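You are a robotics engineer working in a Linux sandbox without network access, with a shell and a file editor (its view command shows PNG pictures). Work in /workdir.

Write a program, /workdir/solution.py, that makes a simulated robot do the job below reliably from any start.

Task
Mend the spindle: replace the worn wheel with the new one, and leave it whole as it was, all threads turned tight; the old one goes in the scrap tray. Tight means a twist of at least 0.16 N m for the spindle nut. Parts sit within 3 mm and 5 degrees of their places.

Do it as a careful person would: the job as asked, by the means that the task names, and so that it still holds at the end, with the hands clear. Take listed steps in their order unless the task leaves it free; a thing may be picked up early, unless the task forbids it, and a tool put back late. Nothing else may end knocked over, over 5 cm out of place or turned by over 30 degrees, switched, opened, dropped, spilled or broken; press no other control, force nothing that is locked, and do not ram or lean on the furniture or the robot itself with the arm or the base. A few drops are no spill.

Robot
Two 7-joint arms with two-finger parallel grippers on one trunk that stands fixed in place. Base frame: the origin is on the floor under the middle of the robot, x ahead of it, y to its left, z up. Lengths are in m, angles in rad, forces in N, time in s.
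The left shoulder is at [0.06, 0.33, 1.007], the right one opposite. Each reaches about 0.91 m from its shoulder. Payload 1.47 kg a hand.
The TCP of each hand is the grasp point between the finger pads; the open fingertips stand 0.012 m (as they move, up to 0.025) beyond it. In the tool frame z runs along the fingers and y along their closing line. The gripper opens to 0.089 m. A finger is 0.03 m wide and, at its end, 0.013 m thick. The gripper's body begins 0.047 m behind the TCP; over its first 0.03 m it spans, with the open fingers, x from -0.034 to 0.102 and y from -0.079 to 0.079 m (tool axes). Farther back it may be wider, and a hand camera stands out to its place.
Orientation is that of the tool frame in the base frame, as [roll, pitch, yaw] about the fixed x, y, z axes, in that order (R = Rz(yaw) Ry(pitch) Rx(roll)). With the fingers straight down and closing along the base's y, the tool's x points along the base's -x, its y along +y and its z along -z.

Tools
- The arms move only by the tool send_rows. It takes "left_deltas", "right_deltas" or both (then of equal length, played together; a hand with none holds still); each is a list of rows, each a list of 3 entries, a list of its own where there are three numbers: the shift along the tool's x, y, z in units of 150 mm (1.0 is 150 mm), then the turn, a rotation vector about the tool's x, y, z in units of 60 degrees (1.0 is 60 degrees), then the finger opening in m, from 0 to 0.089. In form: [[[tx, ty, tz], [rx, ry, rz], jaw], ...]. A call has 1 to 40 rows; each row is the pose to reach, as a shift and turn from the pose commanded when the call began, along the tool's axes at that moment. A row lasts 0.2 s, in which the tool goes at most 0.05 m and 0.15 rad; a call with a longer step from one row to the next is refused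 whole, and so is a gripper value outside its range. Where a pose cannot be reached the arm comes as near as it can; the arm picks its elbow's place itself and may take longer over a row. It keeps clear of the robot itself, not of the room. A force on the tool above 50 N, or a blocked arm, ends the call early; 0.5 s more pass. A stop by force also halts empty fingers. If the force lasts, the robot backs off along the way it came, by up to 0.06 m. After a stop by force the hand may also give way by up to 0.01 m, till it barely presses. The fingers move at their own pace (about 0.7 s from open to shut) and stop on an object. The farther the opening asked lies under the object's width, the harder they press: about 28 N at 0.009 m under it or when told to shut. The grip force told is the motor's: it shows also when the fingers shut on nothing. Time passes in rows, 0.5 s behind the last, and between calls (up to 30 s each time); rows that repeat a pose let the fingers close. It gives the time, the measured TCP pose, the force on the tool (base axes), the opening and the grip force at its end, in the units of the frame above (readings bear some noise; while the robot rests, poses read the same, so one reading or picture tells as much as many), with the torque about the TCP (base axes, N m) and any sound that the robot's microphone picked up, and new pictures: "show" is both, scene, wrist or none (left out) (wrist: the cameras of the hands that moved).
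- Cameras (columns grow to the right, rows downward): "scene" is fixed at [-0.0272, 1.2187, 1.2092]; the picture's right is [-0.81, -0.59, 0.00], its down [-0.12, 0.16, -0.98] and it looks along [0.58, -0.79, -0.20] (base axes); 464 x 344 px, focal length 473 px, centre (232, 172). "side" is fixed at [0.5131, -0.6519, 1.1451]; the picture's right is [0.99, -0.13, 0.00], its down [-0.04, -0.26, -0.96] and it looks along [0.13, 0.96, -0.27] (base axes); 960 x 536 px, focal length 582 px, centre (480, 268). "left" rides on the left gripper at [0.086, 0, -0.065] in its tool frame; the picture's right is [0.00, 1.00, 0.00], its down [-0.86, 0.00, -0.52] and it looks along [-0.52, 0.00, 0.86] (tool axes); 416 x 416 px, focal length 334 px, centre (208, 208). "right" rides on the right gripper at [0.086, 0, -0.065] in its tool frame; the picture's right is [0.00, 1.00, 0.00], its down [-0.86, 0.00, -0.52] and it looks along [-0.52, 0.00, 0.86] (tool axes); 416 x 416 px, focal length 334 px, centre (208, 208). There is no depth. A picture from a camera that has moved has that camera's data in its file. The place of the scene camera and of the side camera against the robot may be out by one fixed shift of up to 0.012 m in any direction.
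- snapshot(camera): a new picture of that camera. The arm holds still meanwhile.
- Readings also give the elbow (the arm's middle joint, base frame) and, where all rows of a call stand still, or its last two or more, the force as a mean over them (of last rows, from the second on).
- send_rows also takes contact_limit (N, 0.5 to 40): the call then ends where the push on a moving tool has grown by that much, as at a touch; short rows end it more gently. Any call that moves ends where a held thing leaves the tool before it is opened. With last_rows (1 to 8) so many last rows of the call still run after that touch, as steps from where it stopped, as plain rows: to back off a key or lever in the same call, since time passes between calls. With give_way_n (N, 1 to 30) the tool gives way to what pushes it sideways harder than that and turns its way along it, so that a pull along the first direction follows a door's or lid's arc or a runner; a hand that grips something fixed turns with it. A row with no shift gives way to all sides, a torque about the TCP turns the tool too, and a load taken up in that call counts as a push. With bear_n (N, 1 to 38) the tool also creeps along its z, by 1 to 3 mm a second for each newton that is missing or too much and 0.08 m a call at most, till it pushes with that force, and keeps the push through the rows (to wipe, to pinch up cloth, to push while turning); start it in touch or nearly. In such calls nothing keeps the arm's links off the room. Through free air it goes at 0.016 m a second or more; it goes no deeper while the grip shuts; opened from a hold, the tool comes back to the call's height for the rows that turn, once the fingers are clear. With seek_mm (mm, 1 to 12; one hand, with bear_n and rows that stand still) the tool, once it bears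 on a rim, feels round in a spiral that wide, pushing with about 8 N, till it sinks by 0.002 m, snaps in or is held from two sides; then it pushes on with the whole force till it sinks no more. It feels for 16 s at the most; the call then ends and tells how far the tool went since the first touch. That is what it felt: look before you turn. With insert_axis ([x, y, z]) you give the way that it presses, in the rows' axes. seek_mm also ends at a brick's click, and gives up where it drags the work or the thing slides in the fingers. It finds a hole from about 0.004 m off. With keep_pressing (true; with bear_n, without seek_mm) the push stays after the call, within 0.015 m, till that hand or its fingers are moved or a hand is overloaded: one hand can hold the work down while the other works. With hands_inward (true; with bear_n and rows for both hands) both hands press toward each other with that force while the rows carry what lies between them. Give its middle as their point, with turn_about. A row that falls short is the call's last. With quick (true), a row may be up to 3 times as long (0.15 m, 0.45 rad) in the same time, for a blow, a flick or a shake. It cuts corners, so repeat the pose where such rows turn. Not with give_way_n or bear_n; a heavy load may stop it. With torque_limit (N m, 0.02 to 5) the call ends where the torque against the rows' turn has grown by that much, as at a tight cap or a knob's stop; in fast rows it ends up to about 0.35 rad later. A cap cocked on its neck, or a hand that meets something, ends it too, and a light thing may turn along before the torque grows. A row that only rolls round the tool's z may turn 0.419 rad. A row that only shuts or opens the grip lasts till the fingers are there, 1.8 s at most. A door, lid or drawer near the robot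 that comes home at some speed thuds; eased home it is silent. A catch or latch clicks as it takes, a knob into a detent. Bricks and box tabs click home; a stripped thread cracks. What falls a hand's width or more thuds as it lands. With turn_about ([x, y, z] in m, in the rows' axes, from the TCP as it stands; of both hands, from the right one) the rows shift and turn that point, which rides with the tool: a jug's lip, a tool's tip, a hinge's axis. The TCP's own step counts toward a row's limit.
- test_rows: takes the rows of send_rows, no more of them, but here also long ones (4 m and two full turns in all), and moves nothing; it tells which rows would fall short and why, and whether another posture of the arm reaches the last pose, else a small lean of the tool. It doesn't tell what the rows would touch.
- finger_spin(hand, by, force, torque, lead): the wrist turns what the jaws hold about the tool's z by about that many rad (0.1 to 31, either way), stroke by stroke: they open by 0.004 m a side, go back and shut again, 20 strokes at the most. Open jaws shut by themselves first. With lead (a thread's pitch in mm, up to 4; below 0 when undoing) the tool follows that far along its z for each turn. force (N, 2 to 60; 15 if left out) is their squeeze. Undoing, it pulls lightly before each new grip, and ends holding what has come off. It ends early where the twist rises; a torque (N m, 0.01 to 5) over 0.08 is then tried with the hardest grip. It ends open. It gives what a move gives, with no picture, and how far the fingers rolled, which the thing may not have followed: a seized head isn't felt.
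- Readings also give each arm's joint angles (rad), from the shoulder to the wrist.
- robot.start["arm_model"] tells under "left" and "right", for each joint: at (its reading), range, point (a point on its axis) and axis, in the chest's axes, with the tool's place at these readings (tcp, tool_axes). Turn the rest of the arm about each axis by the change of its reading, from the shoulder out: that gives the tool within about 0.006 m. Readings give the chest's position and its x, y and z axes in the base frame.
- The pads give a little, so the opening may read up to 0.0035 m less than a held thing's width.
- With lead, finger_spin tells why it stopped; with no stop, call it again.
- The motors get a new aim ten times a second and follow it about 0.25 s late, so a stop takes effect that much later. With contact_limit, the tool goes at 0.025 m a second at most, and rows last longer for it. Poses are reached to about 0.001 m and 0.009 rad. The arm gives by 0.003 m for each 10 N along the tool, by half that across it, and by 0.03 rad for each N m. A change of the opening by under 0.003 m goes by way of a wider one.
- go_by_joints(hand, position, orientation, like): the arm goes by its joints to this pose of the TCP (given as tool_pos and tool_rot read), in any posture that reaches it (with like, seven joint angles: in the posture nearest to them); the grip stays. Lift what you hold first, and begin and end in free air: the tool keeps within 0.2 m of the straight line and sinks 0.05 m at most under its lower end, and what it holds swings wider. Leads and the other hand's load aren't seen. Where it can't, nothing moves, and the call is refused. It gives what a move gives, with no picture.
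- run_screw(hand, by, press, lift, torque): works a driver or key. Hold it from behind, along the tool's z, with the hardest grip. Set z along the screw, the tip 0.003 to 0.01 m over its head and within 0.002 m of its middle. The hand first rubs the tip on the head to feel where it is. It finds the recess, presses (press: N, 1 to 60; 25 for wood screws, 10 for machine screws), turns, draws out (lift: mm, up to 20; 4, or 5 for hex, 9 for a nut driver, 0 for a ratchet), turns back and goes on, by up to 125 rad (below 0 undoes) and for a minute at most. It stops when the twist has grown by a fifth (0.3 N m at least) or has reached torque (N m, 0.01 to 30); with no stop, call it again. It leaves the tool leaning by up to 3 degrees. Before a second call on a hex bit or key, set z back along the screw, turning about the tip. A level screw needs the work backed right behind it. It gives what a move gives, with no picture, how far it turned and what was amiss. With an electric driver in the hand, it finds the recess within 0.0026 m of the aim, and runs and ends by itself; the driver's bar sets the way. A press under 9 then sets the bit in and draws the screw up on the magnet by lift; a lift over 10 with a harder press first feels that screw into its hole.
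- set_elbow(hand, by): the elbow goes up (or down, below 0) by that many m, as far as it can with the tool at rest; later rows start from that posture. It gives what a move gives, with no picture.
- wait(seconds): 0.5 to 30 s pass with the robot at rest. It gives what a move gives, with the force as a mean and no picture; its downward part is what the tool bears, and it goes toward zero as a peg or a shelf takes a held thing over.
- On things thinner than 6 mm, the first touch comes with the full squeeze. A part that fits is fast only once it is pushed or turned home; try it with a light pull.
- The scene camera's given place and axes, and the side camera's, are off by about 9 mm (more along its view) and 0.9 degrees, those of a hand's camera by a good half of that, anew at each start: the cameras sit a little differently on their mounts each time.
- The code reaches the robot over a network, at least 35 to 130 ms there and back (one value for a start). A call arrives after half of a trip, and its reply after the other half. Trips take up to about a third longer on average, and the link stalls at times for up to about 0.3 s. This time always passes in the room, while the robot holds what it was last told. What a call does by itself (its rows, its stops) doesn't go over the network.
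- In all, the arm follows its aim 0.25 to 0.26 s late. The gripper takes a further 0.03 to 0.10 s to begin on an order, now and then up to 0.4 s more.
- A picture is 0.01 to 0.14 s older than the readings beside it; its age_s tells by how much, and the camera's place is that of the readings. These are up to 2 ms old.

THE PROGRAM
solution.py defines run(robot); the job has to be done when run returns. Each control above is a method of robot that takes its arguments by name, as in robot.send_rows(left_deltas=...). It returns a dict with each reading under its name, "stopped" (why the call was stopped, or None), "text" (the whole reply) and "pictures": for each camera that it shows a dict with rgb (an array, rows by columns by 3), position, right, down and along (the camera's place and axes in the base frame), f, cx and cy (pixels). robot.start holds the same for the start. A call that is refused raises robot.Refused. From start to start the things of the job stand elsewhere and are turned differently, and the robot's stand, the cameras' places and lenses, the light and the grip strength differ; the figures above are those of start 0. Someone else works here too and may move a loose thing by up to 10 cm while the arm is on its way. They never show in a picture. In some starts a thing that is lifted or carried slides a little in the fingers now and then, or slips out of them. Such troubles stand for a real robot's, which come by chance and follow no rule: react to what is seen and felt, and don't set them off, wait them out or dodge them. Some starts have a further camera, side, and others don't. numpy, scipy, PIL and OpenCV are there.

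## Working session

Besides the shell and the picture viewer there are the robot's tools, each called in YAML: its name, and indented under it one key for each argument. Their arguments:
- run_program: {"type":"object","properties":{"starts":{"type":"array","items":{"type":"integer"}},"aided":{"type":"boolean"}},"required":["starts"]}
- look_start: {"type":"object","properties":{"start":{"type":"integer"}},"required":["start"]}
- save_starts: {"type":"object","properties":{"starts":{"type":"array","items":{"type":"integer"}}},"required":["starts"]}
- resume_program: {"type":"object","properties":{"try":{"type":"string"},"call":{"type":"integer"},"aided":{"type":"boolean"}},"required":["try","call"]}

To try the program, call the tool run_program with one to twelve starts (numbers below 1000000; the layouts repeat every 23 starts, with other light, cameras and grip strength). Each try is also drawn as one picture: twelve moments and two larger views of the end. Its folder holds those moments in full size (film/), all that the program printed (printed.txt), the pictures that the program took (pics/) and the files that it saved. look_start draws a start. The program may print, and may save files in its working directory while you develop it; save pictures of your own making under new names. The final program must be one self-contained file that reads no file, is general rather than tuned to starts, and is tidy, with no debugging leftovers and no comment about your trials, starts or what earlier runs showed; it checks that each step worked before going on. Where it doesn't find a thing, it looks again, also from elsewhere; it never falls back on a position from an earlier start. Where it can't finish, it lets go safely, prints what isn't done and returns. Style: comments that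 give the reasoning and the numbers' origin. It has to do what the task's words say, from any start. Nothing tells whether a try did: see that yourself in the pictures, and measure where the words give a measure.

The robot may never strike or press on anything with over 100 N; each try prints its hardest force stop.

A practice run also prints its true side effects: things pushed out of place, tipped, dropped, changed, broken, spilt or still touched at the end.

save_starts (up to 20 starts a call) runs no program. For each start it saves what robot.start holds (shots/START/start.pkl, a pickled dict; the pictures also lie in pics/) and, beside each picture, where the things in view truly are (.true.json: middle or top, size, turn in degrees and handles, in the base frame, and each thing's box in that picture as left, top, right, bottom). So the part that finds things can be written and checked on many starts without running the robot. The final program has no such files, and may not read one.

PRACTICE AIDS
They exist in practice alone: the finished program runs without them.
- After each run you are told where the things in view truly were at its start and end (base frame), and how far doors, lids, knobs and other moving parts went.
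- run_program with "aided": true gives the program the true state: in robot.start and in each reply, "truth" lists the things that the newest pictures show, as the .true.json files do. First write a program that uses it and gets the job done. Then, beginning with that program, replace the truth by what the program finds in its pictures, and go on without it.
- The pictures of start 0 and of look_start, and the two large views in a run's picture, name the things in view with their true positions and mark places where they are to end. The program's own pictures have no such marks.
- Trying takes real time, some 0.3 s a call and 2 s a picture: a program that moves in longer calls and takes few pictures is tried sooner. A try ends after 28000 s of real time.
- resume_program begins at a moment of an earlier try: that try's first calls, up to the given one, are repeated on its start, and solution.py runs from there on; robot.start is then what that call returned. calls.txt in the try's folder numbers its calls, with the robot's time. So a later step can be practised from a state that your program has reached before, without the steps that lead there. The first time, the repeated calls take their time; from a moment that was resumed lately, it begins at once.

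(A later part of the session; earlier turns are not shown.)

View /workdir/v/l0.png

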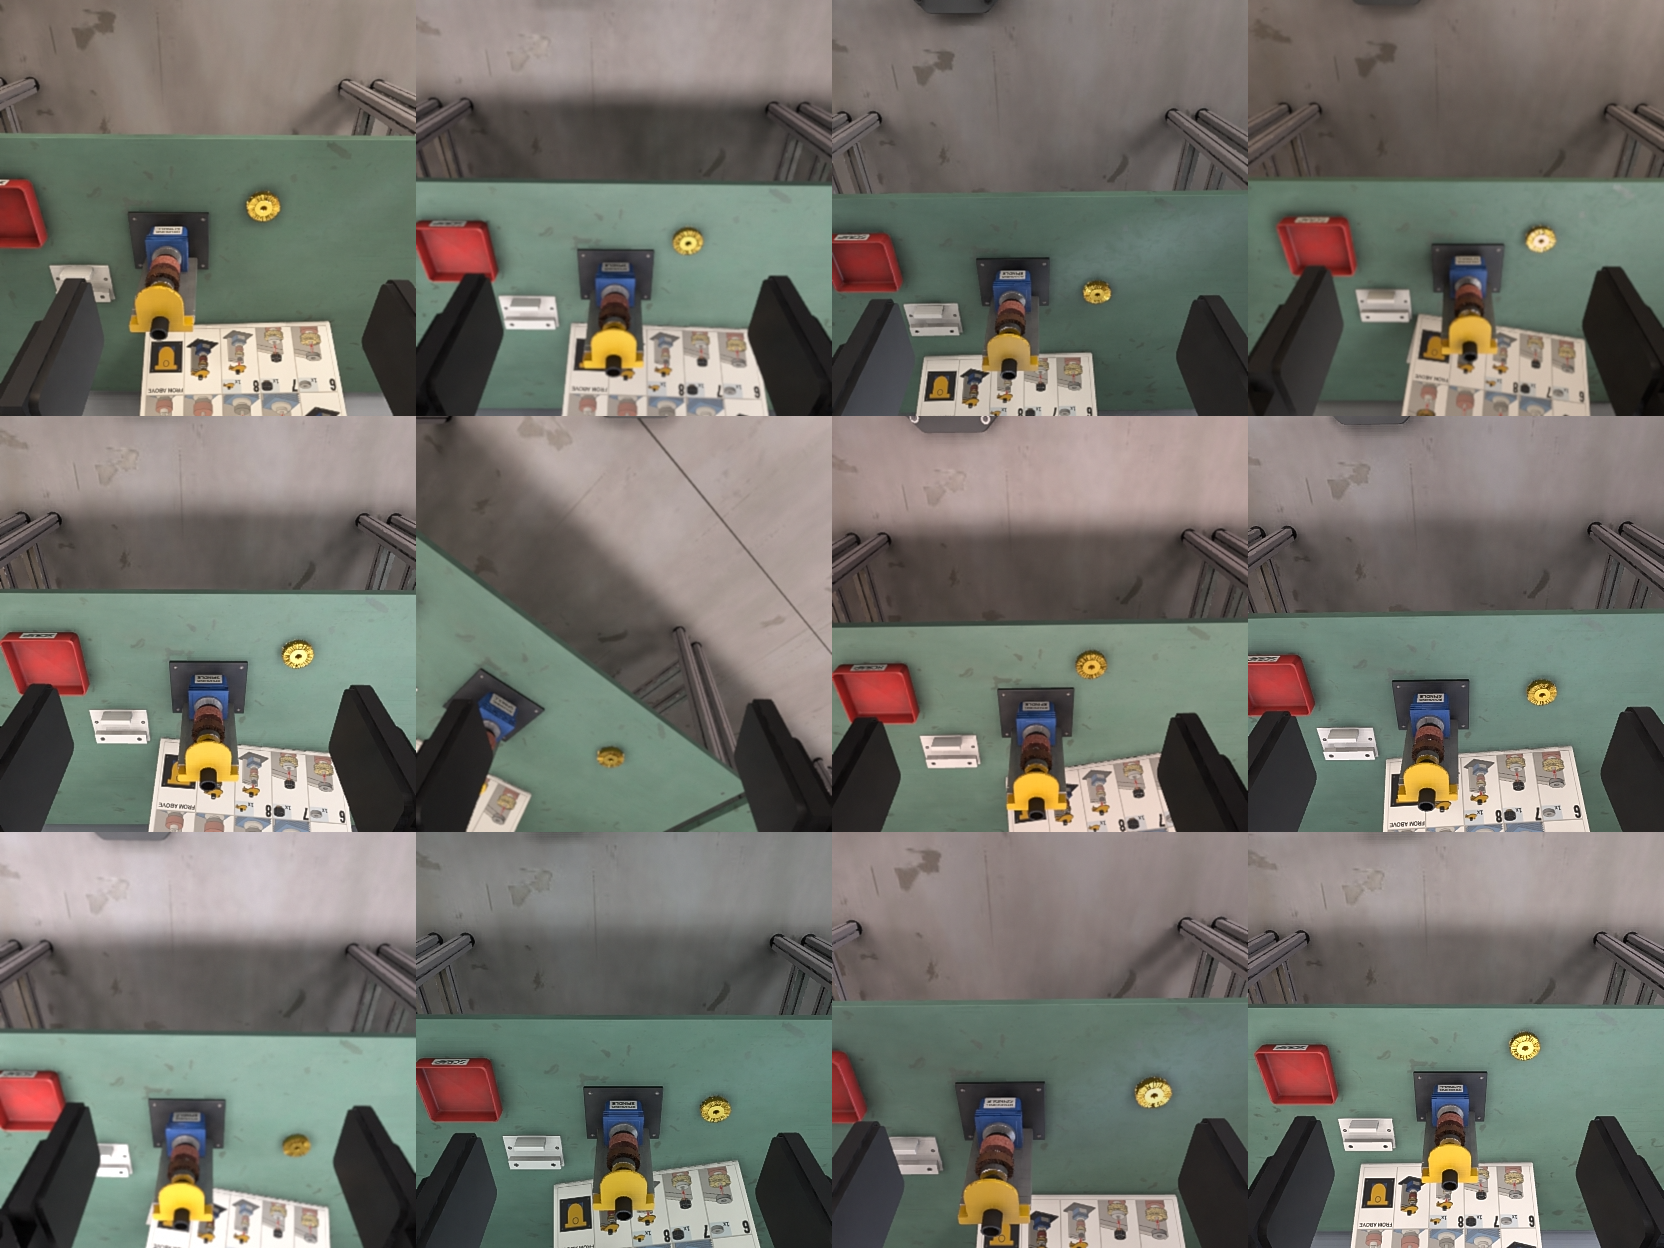

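View /workdir/v/s0.png

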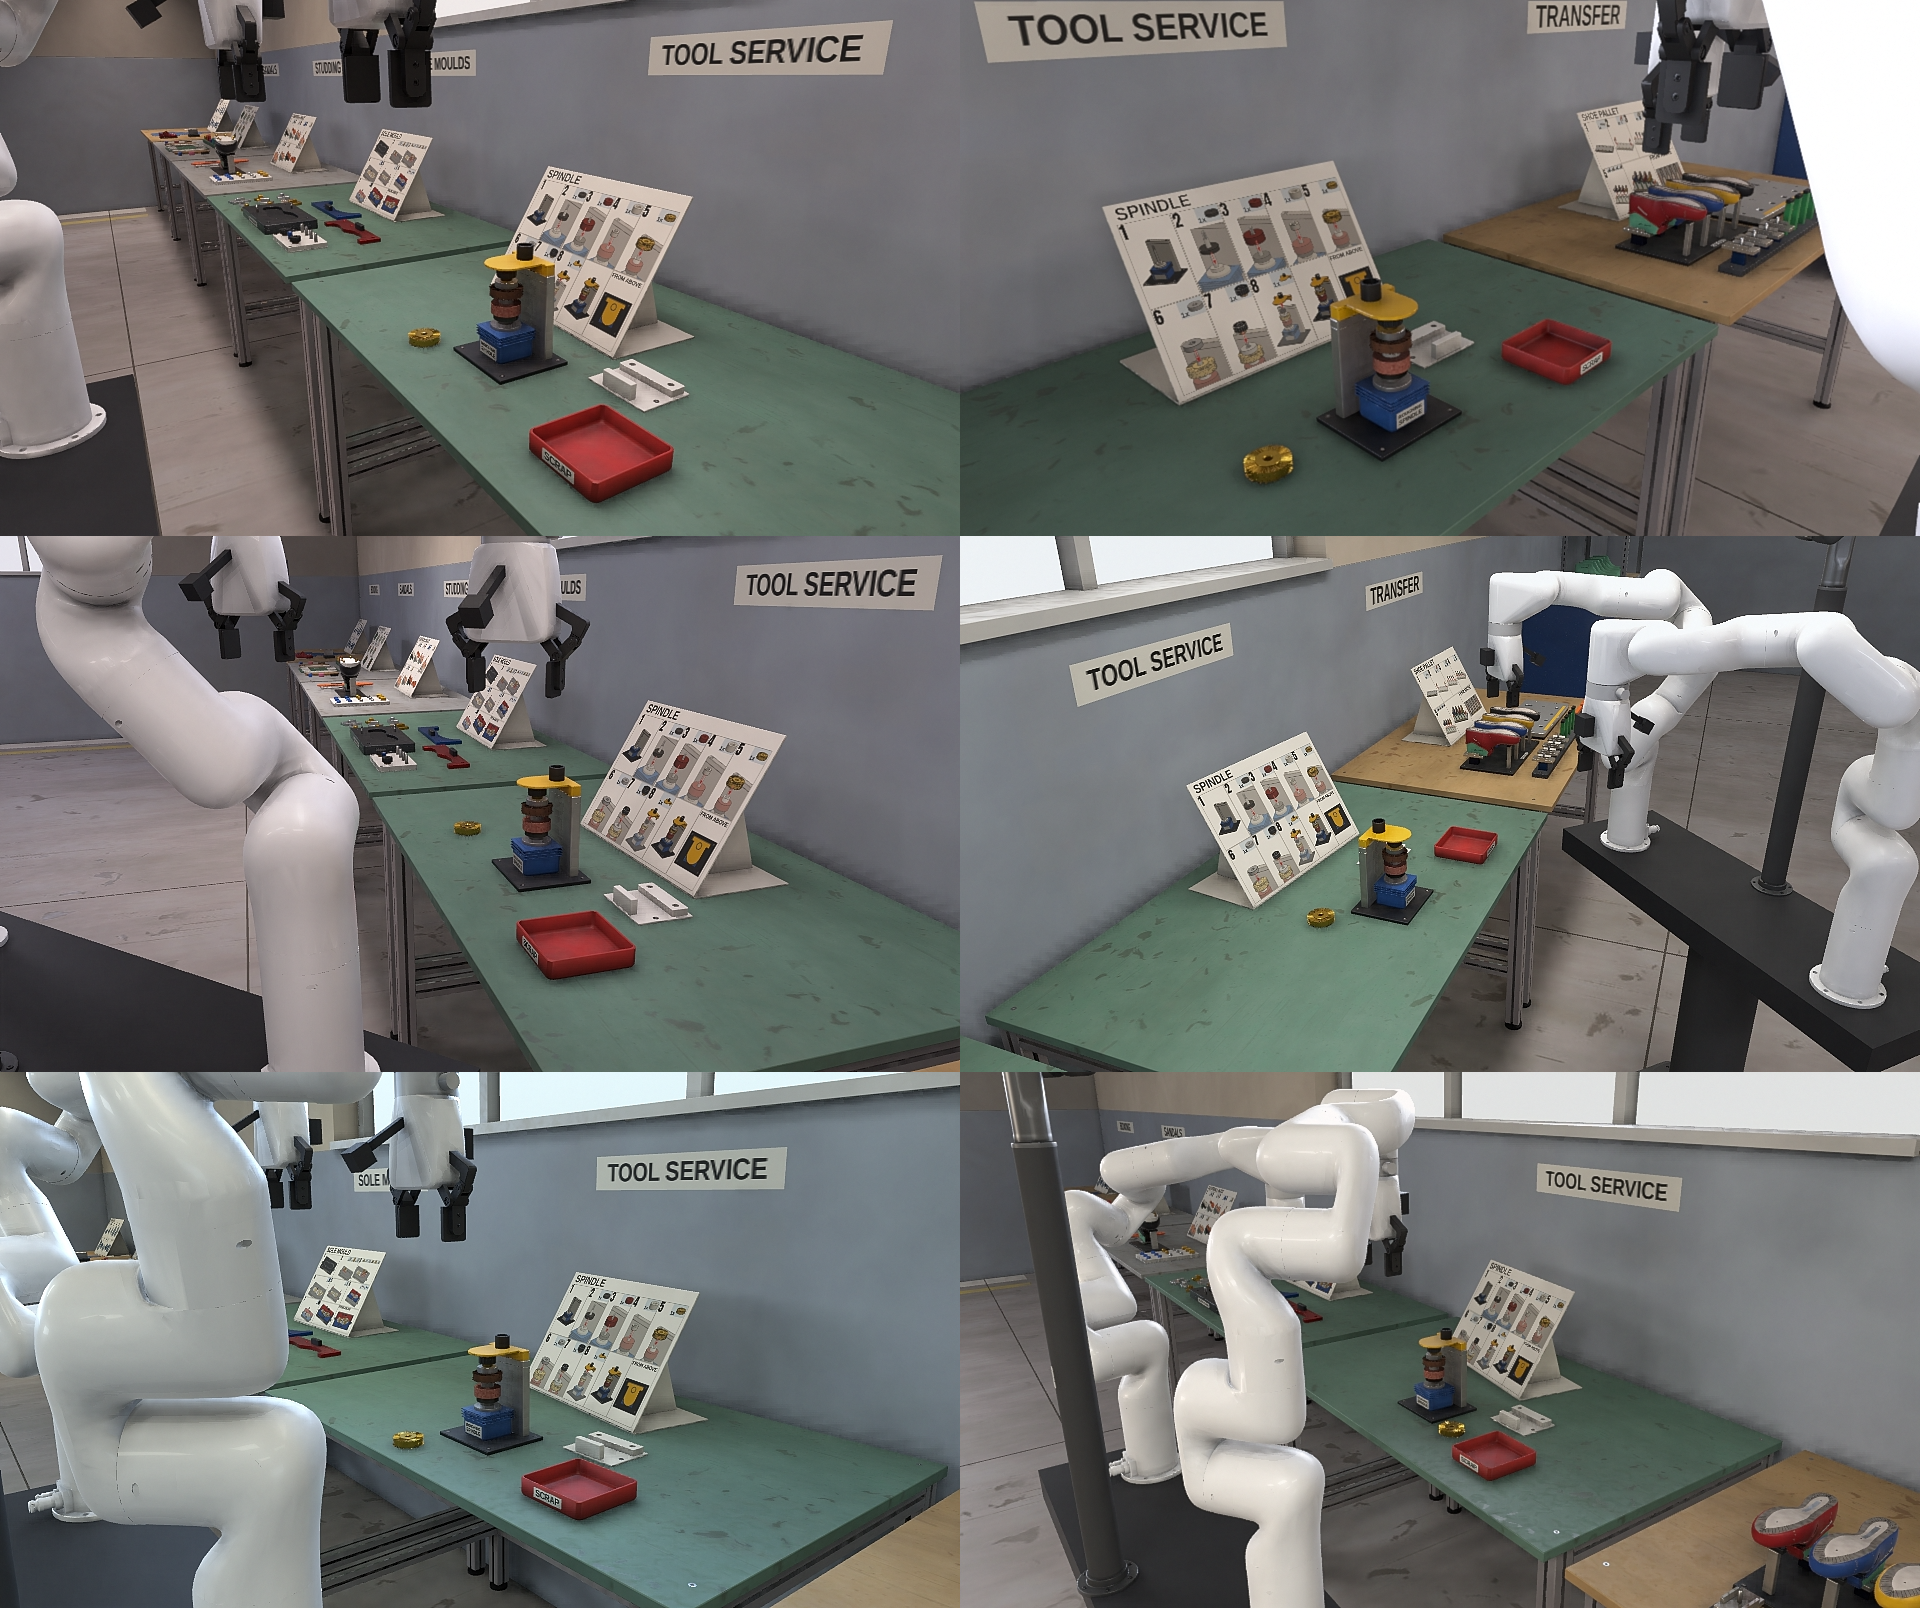

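View /workdir/v/a.png

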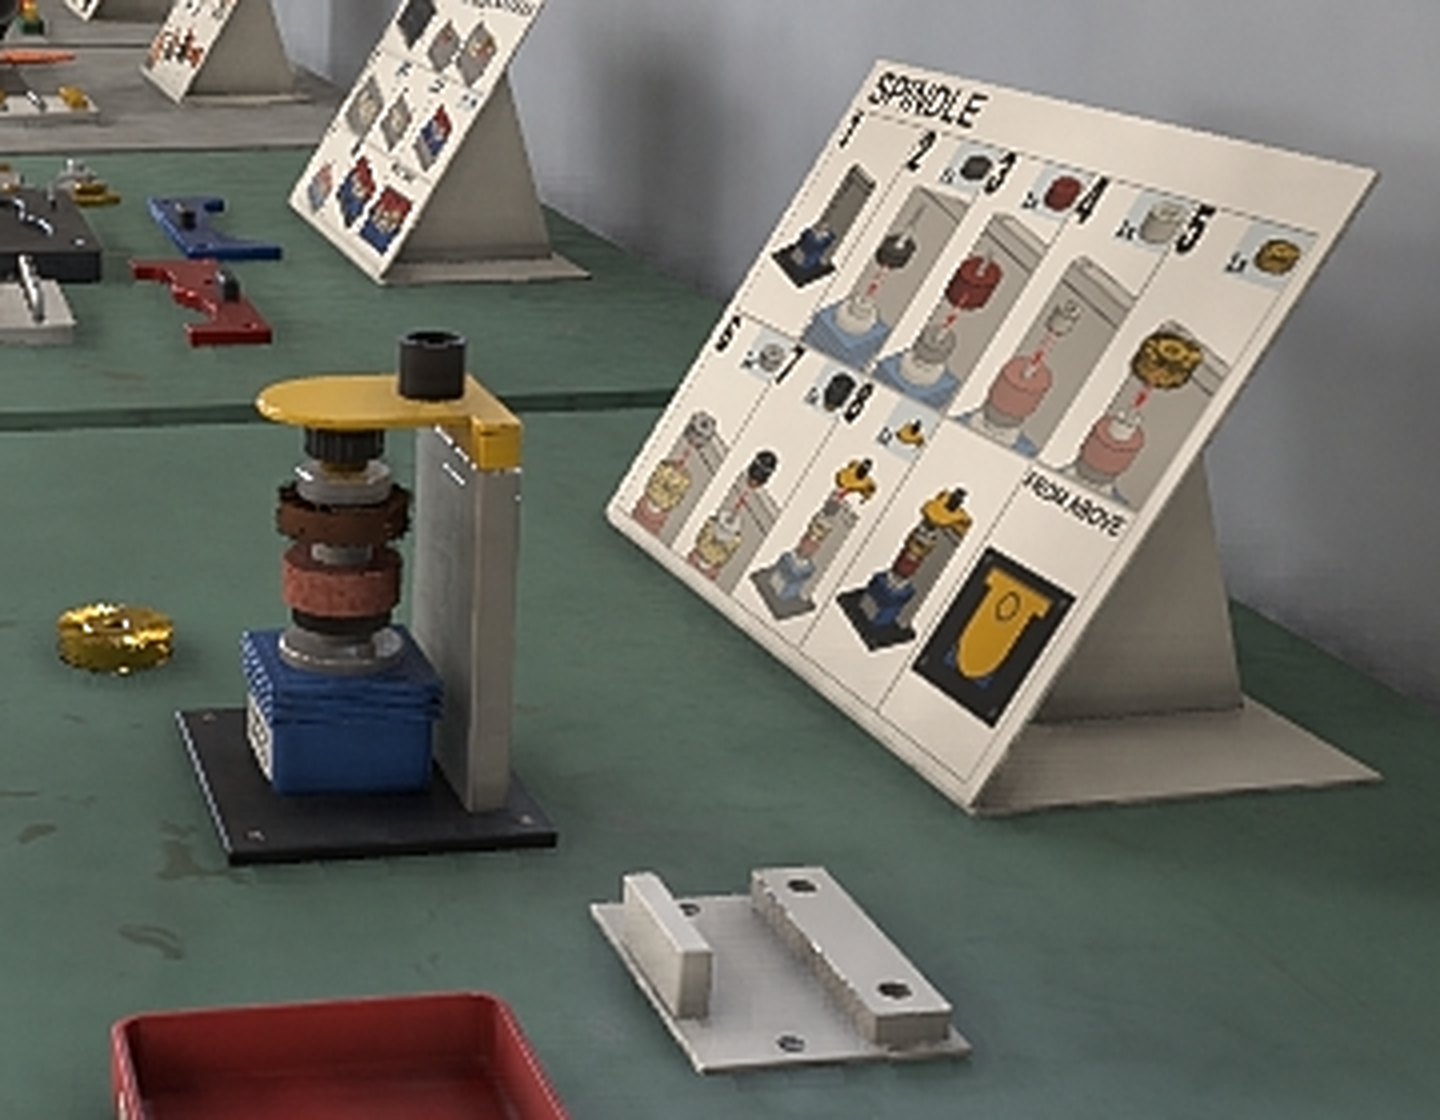

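```bash
cd /workdir; mkdir -p dev; cat > dev/base.py <<'EOF'
import numpy as np, math, time, pickle
from scipy.spatial.transform import Rotation as Rot
def down(yaw, tilt=0.0):
    # fingers down; yaw 0: camera on the robot's side.  tilt>0 swings the fingers away from the camera side
    return Rot.from_euler('z', yaw).as_matrix() @ np.diag([-1.,1,-1]) @ Rot.from_euler('y', -tilt).as_matrix()
class Arm:
    def __init__(s, robot, hand):
        s.r=robot; s.h=hand; s.last=robot.start; s.jaw=0.089
    def take(s, rep): s.last=rep; return rep
    @property
    def p(s): return np.array(s.last[s.h+'_tool_pos'])
    @property
    def R(s): return Rot.from_euler('xyz', s.last[s.h+'_tool_rot']).as_matrix()
    def rows(s,p,R,step=0.04,astep=0.13,jaw=None,p0=None,R0=None):
        p0=s.p if p0 is None else p0; R0=s.R if R0 is None else R0
        d=R0.T@(np.array(p)-p0); w=Rot.from_matrix(R0.T@R).as_rotvec()
        n=max(1,math.ceil(np.linalg.norm(d)/step),math.ceil(np.linalg.norm(w)/astep))
        j=s.jaw if jaw is None else jaw
        return [[list(d*k/n/0.15),list(w*k/n/(math.pi/3)),j] for k in range(1,n+1)]
    def go(s,p,R=None,step=0.04,jaw=None,hold=0,**kw):
        R=s.R if R is None else R
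        if jaw is not None: s.jaw=jaw
        rows=s.rows(p,R,step); rows+= [rows[-1]]*hold
        return s.take(s.r.send_rows(**{s.h+'_deltas':rows},**kw))
    def test(s,p,R):
        return s.r.test_rows(**{s.h+'_deltas':s.rows(p,R,0.05,0.15)})
    def snap(s):
        return s.r.snapshot(camera=s.h)['pictures'][s.h]
    def say(s,t=''):
        l=s.last;h=s.h
        print(t,'| t',l.get('clock'),'p',l[h+'_tool_pos'],'r',l[h+'_tool_rot'],'F',l[h+'_force'],'M',l[h+'_moment'],'w',l[h+'_width'],'g',l[h+'_grip_force'],'stop',l['stopped'], extra(l))
def extra(l):
    return [x for x in l['text'].split('\n') if not x.startswith(('left_','right_','clock','chest'))]
EOF
cat > dev/e1.py <<'EOF'
def run(robot):
    s=robot.start
    print([k for k in s]); print(s.get('arm_model')); print(dir(robot))
    a=Arm(robot,'left')
    for tgt in [(0.705,0.25,0.93),(0.705,0.25,1.05),(0.77,0.43,0.75),(0.82,0.33,0.75),(0.86,0.33,0.75),(0.9,0.33,0.75),(0.645,-0.1,0.78)]:
        r=a.test(tgt,down(0)); print(tgt,r if not isinstance(r,dict) else {k:v for k,v in r.items() if k!='pictures'})
    r=a.go((0.60,0.25,1.05),down(0),show='wrist'); print({k:v for k,v in r.items() if k!='pictures'})
    a.go((0.70,0.25,1.0),down(0),show='wrist'); a.say()
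    a.go((0.73,0.25,0.97),down(0),show='wrist'); a.say()
    a.go((0.72,0.22,1.0),down(0,0.35),show='wrist'); a.say()
    a.go((0.76,0.30,1.0),down(0,0.35),show='wrist'); a.say()
    a.go((0.60,0.25,1.0),down(0,0.35),show='wrist'); a.say()
    a.go((0.62,0.25,0.88),down(0,0.7),show='wrist'); a.say()
    a.go((0.63,0.25,0.85),down(0,0.9),show='wrist'); a.say()
    a.go((0.55,0.25,1.0),down(0),show='none'); a.say()
    a.go((0.70,0.08,0.95),down(0),show='wrist'); a.say()
    a.go((0.73,0.08,0.82),down(0),show='wrist'); a.say()
    a.go((0.70,0.08,1.0),down(0),show='none'); a.say()
    a.go((0.63,0.42,1.0),down(0),show='none'); a.say()
    a.go((0.63,0.42,0.80),down(0),show='wrist'); a.say()
    a.go((0.63,0.42,1.0),down(0),show='none'); a.say()
    r=robot.snapshot(camera='left'); print({k:v for k,v in r.items() if k!='pictures'})
EOF
cat dev/base.py dev/e1.py > solution.py
```

```text
(no output)
```

run_program:
  starts: [0]
  aided: true

```text
start 0: the program ran to its end; ended at 24 s after 23 calls; force stops 0; side effects: none; picture: runs/003_start0/film.png
truly, at the start (base frame, m): backing flange middle [0.705, 0.25, 0.82], turned -90.0 degrees; sanding drum middle [0.705, 0.25, 0.834], turned -90.0 degrees; spacer middle [0.705, 0.25, 0.849], turned -90.0 degrees; new wheel middle [0.629, 0.422, 0.748], turned 120.0 degrees; clamp flange middle [0.705, 0.25, 0.876], turned -90.0 degrees; spindle nut middle [0.705, 0.25, 0.892], turned -90.0 degrees; dust hood middle [0.718, 0.25, 0.909], turned -90.0 degrees; worn wheel middle [0.705, 0.25, 0.863], turned -90.0 degrees; scrap top [0.645, -0.05, 0.744], turned -90.0 degrees
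truly, at the end (base frame, m): backing flange middle [0.705, 0.25, 0.82], turned -90.0 degrees; sanding drum middle [0.705, 0.25, 0.834], turned -90.0 degrees; spacer middle [0.705, 0.25, 0.849], turned -90.0 degrees; new wheel middle [0.629, 0.422, 0.748], turned 120.0 degrees; clamp flange middle [0.705, 0.25, 0.876], turned -90.0 degrees; spindle nut middle [0.705, 0.25, 0.892], turned -90.0 degrees; dust hood middle [0.718, 0.25, 0.91], turned -90.0 degrees; worn wheel middle [0.705, 0.25, 0.863], turned -90.0 degrees; scrap top [0.645, -0.05, 0.744], turned -90.0 degrees; leaflet middle [1.043, 0.396, 0.873], turned -87.0 degrees
t 1 at its end (1 is at the shoulder); short by 0.003 m and 0.0 rad)', "left joints allow a turn about the tool's z of: [0.524, -5.411]"]
 | t 18.1 p [0.7084, 0.0842, 0.8964] r [-3.141, 0.004, -3.138] F [0.0, -0.5, -0.9] M [-0.01, -0.02, 0.01] w 0.0886 g 0.0 stop None ['left hand out of reach, approached as far as the arm can: row 1 (row 1: joint 1 at its end (1 is at the shoulder); short by 0.028 m and 0.0 rad)', "left joints allow a turn about the tool's z of: [0.524, -5.411]"]
 | t 20.7 p [0.6286, 0.4195, 1.0009] r [-3.134, 0.004, 3.139] F [1.1, -0.4, -0.3] M [0.05, -0.03, -0.01] w 0.0886 g 0.0 stop None ["left joints allow a turn about the tool's z of: [0.349, -6.109]", 'heard: pop']
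 | t 22.4 p [0.6314, 0.4209, 0.7979] r [3.138, -0.001, 3.141] F [0.7, 0.7, 1.0] M [0.02, -0.03, 0.01] w 0.0886 g 0.1 stop None ["left joints allow a turn about the tool's z of: [0.349, -6.283]"]
 | t 24.2 p [0.6309, 0.4204, 1.0015] r [3.14, -0.003, -3.14] F [0.0, 0.1, -0.3] M [-0.02, 0.01, 0.0] w 0.0886 g 0.0 stop None ["left joints allow a turn about the tool's z of: [0.349, -6.109]"]
{'stopped': None, 'text': 'taken', 'taken': '', 'truth': [{'name': 'backing flange', 'centre': [0.705, 0.25, 0.82], 'size': [0.042, 0.042, 0.01], 'yaw': -90.0, 'tilt': 0, 'foot_top_z': [0.815, 0.825]}, {'name': 'sanding drum', 'centre': [0.705, 0.25, 0.834], 'size': [0.05, 0.05, 0.018], 'yaw': -90.0, 'tilt': 0, 'foot_top_z': [0.825, 0.843]}, {'name': 'spacer', 'centre': [0.705, 0.25, 0.849], 'size': [0.024, 0.024, 0.012], 'yaw': -90.0, 'tilt': 0, 'foot_top_z': [0.843, 0.855]}, {'name': 'new wheel', 'centre': [0.629, 0.422, 0.748], 'size': [0.058, 0.058, 0.016], 'yaw': 120.0, 'tilt': 0, 'foot_top_z': [0.74, 0.756]}, {'name': 'clamp flange', 'centre': [0.705, 0.25, 0.876], 'size': [0.038, 0.038, 0.01], 'yaw': -90.0, 'tilt': 0, 'foot_top_z': [0.871, 0.881]}, {'name': 'spindle nut', 'centre': [0.705, 0.25, 0.892], 'size': [0.032, 0.032, 0.02], 'yaw': -90.0, 'tilt': 0, 'foot_top_z': [0.882, 0.902]}, {'name': 'dust hood', 'centre': [0.718, 0.25, 0.91], 'size': [0.1, 0.097, 0.054], 'yaw': -90.0, 'tilt': 0, 'foot_top_z': [0.883, 0.937]}, {'name': 'worn wheel', 'centre': [0.705, 0.25, 0.863], 'size': [0.058, 0.058, 0.016], 'yaw': -90.0, 'tilt': 0, 'foot_top_z': [0.855, 0.871]}, {'name': 'scrap', 'top': [0.645, -0.05, 0.744], 'size': [0.122, 0.122], 'yaw': -90.0}, {'name': 'leaflet', 'centre': [1.043, 0.396, 0.873], 'size': [0.42, 0.193, 0.265], 'yaw': -87.0, 'tilt': 0, 'foot_top_z': [0.74, 1.005]}]}
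```

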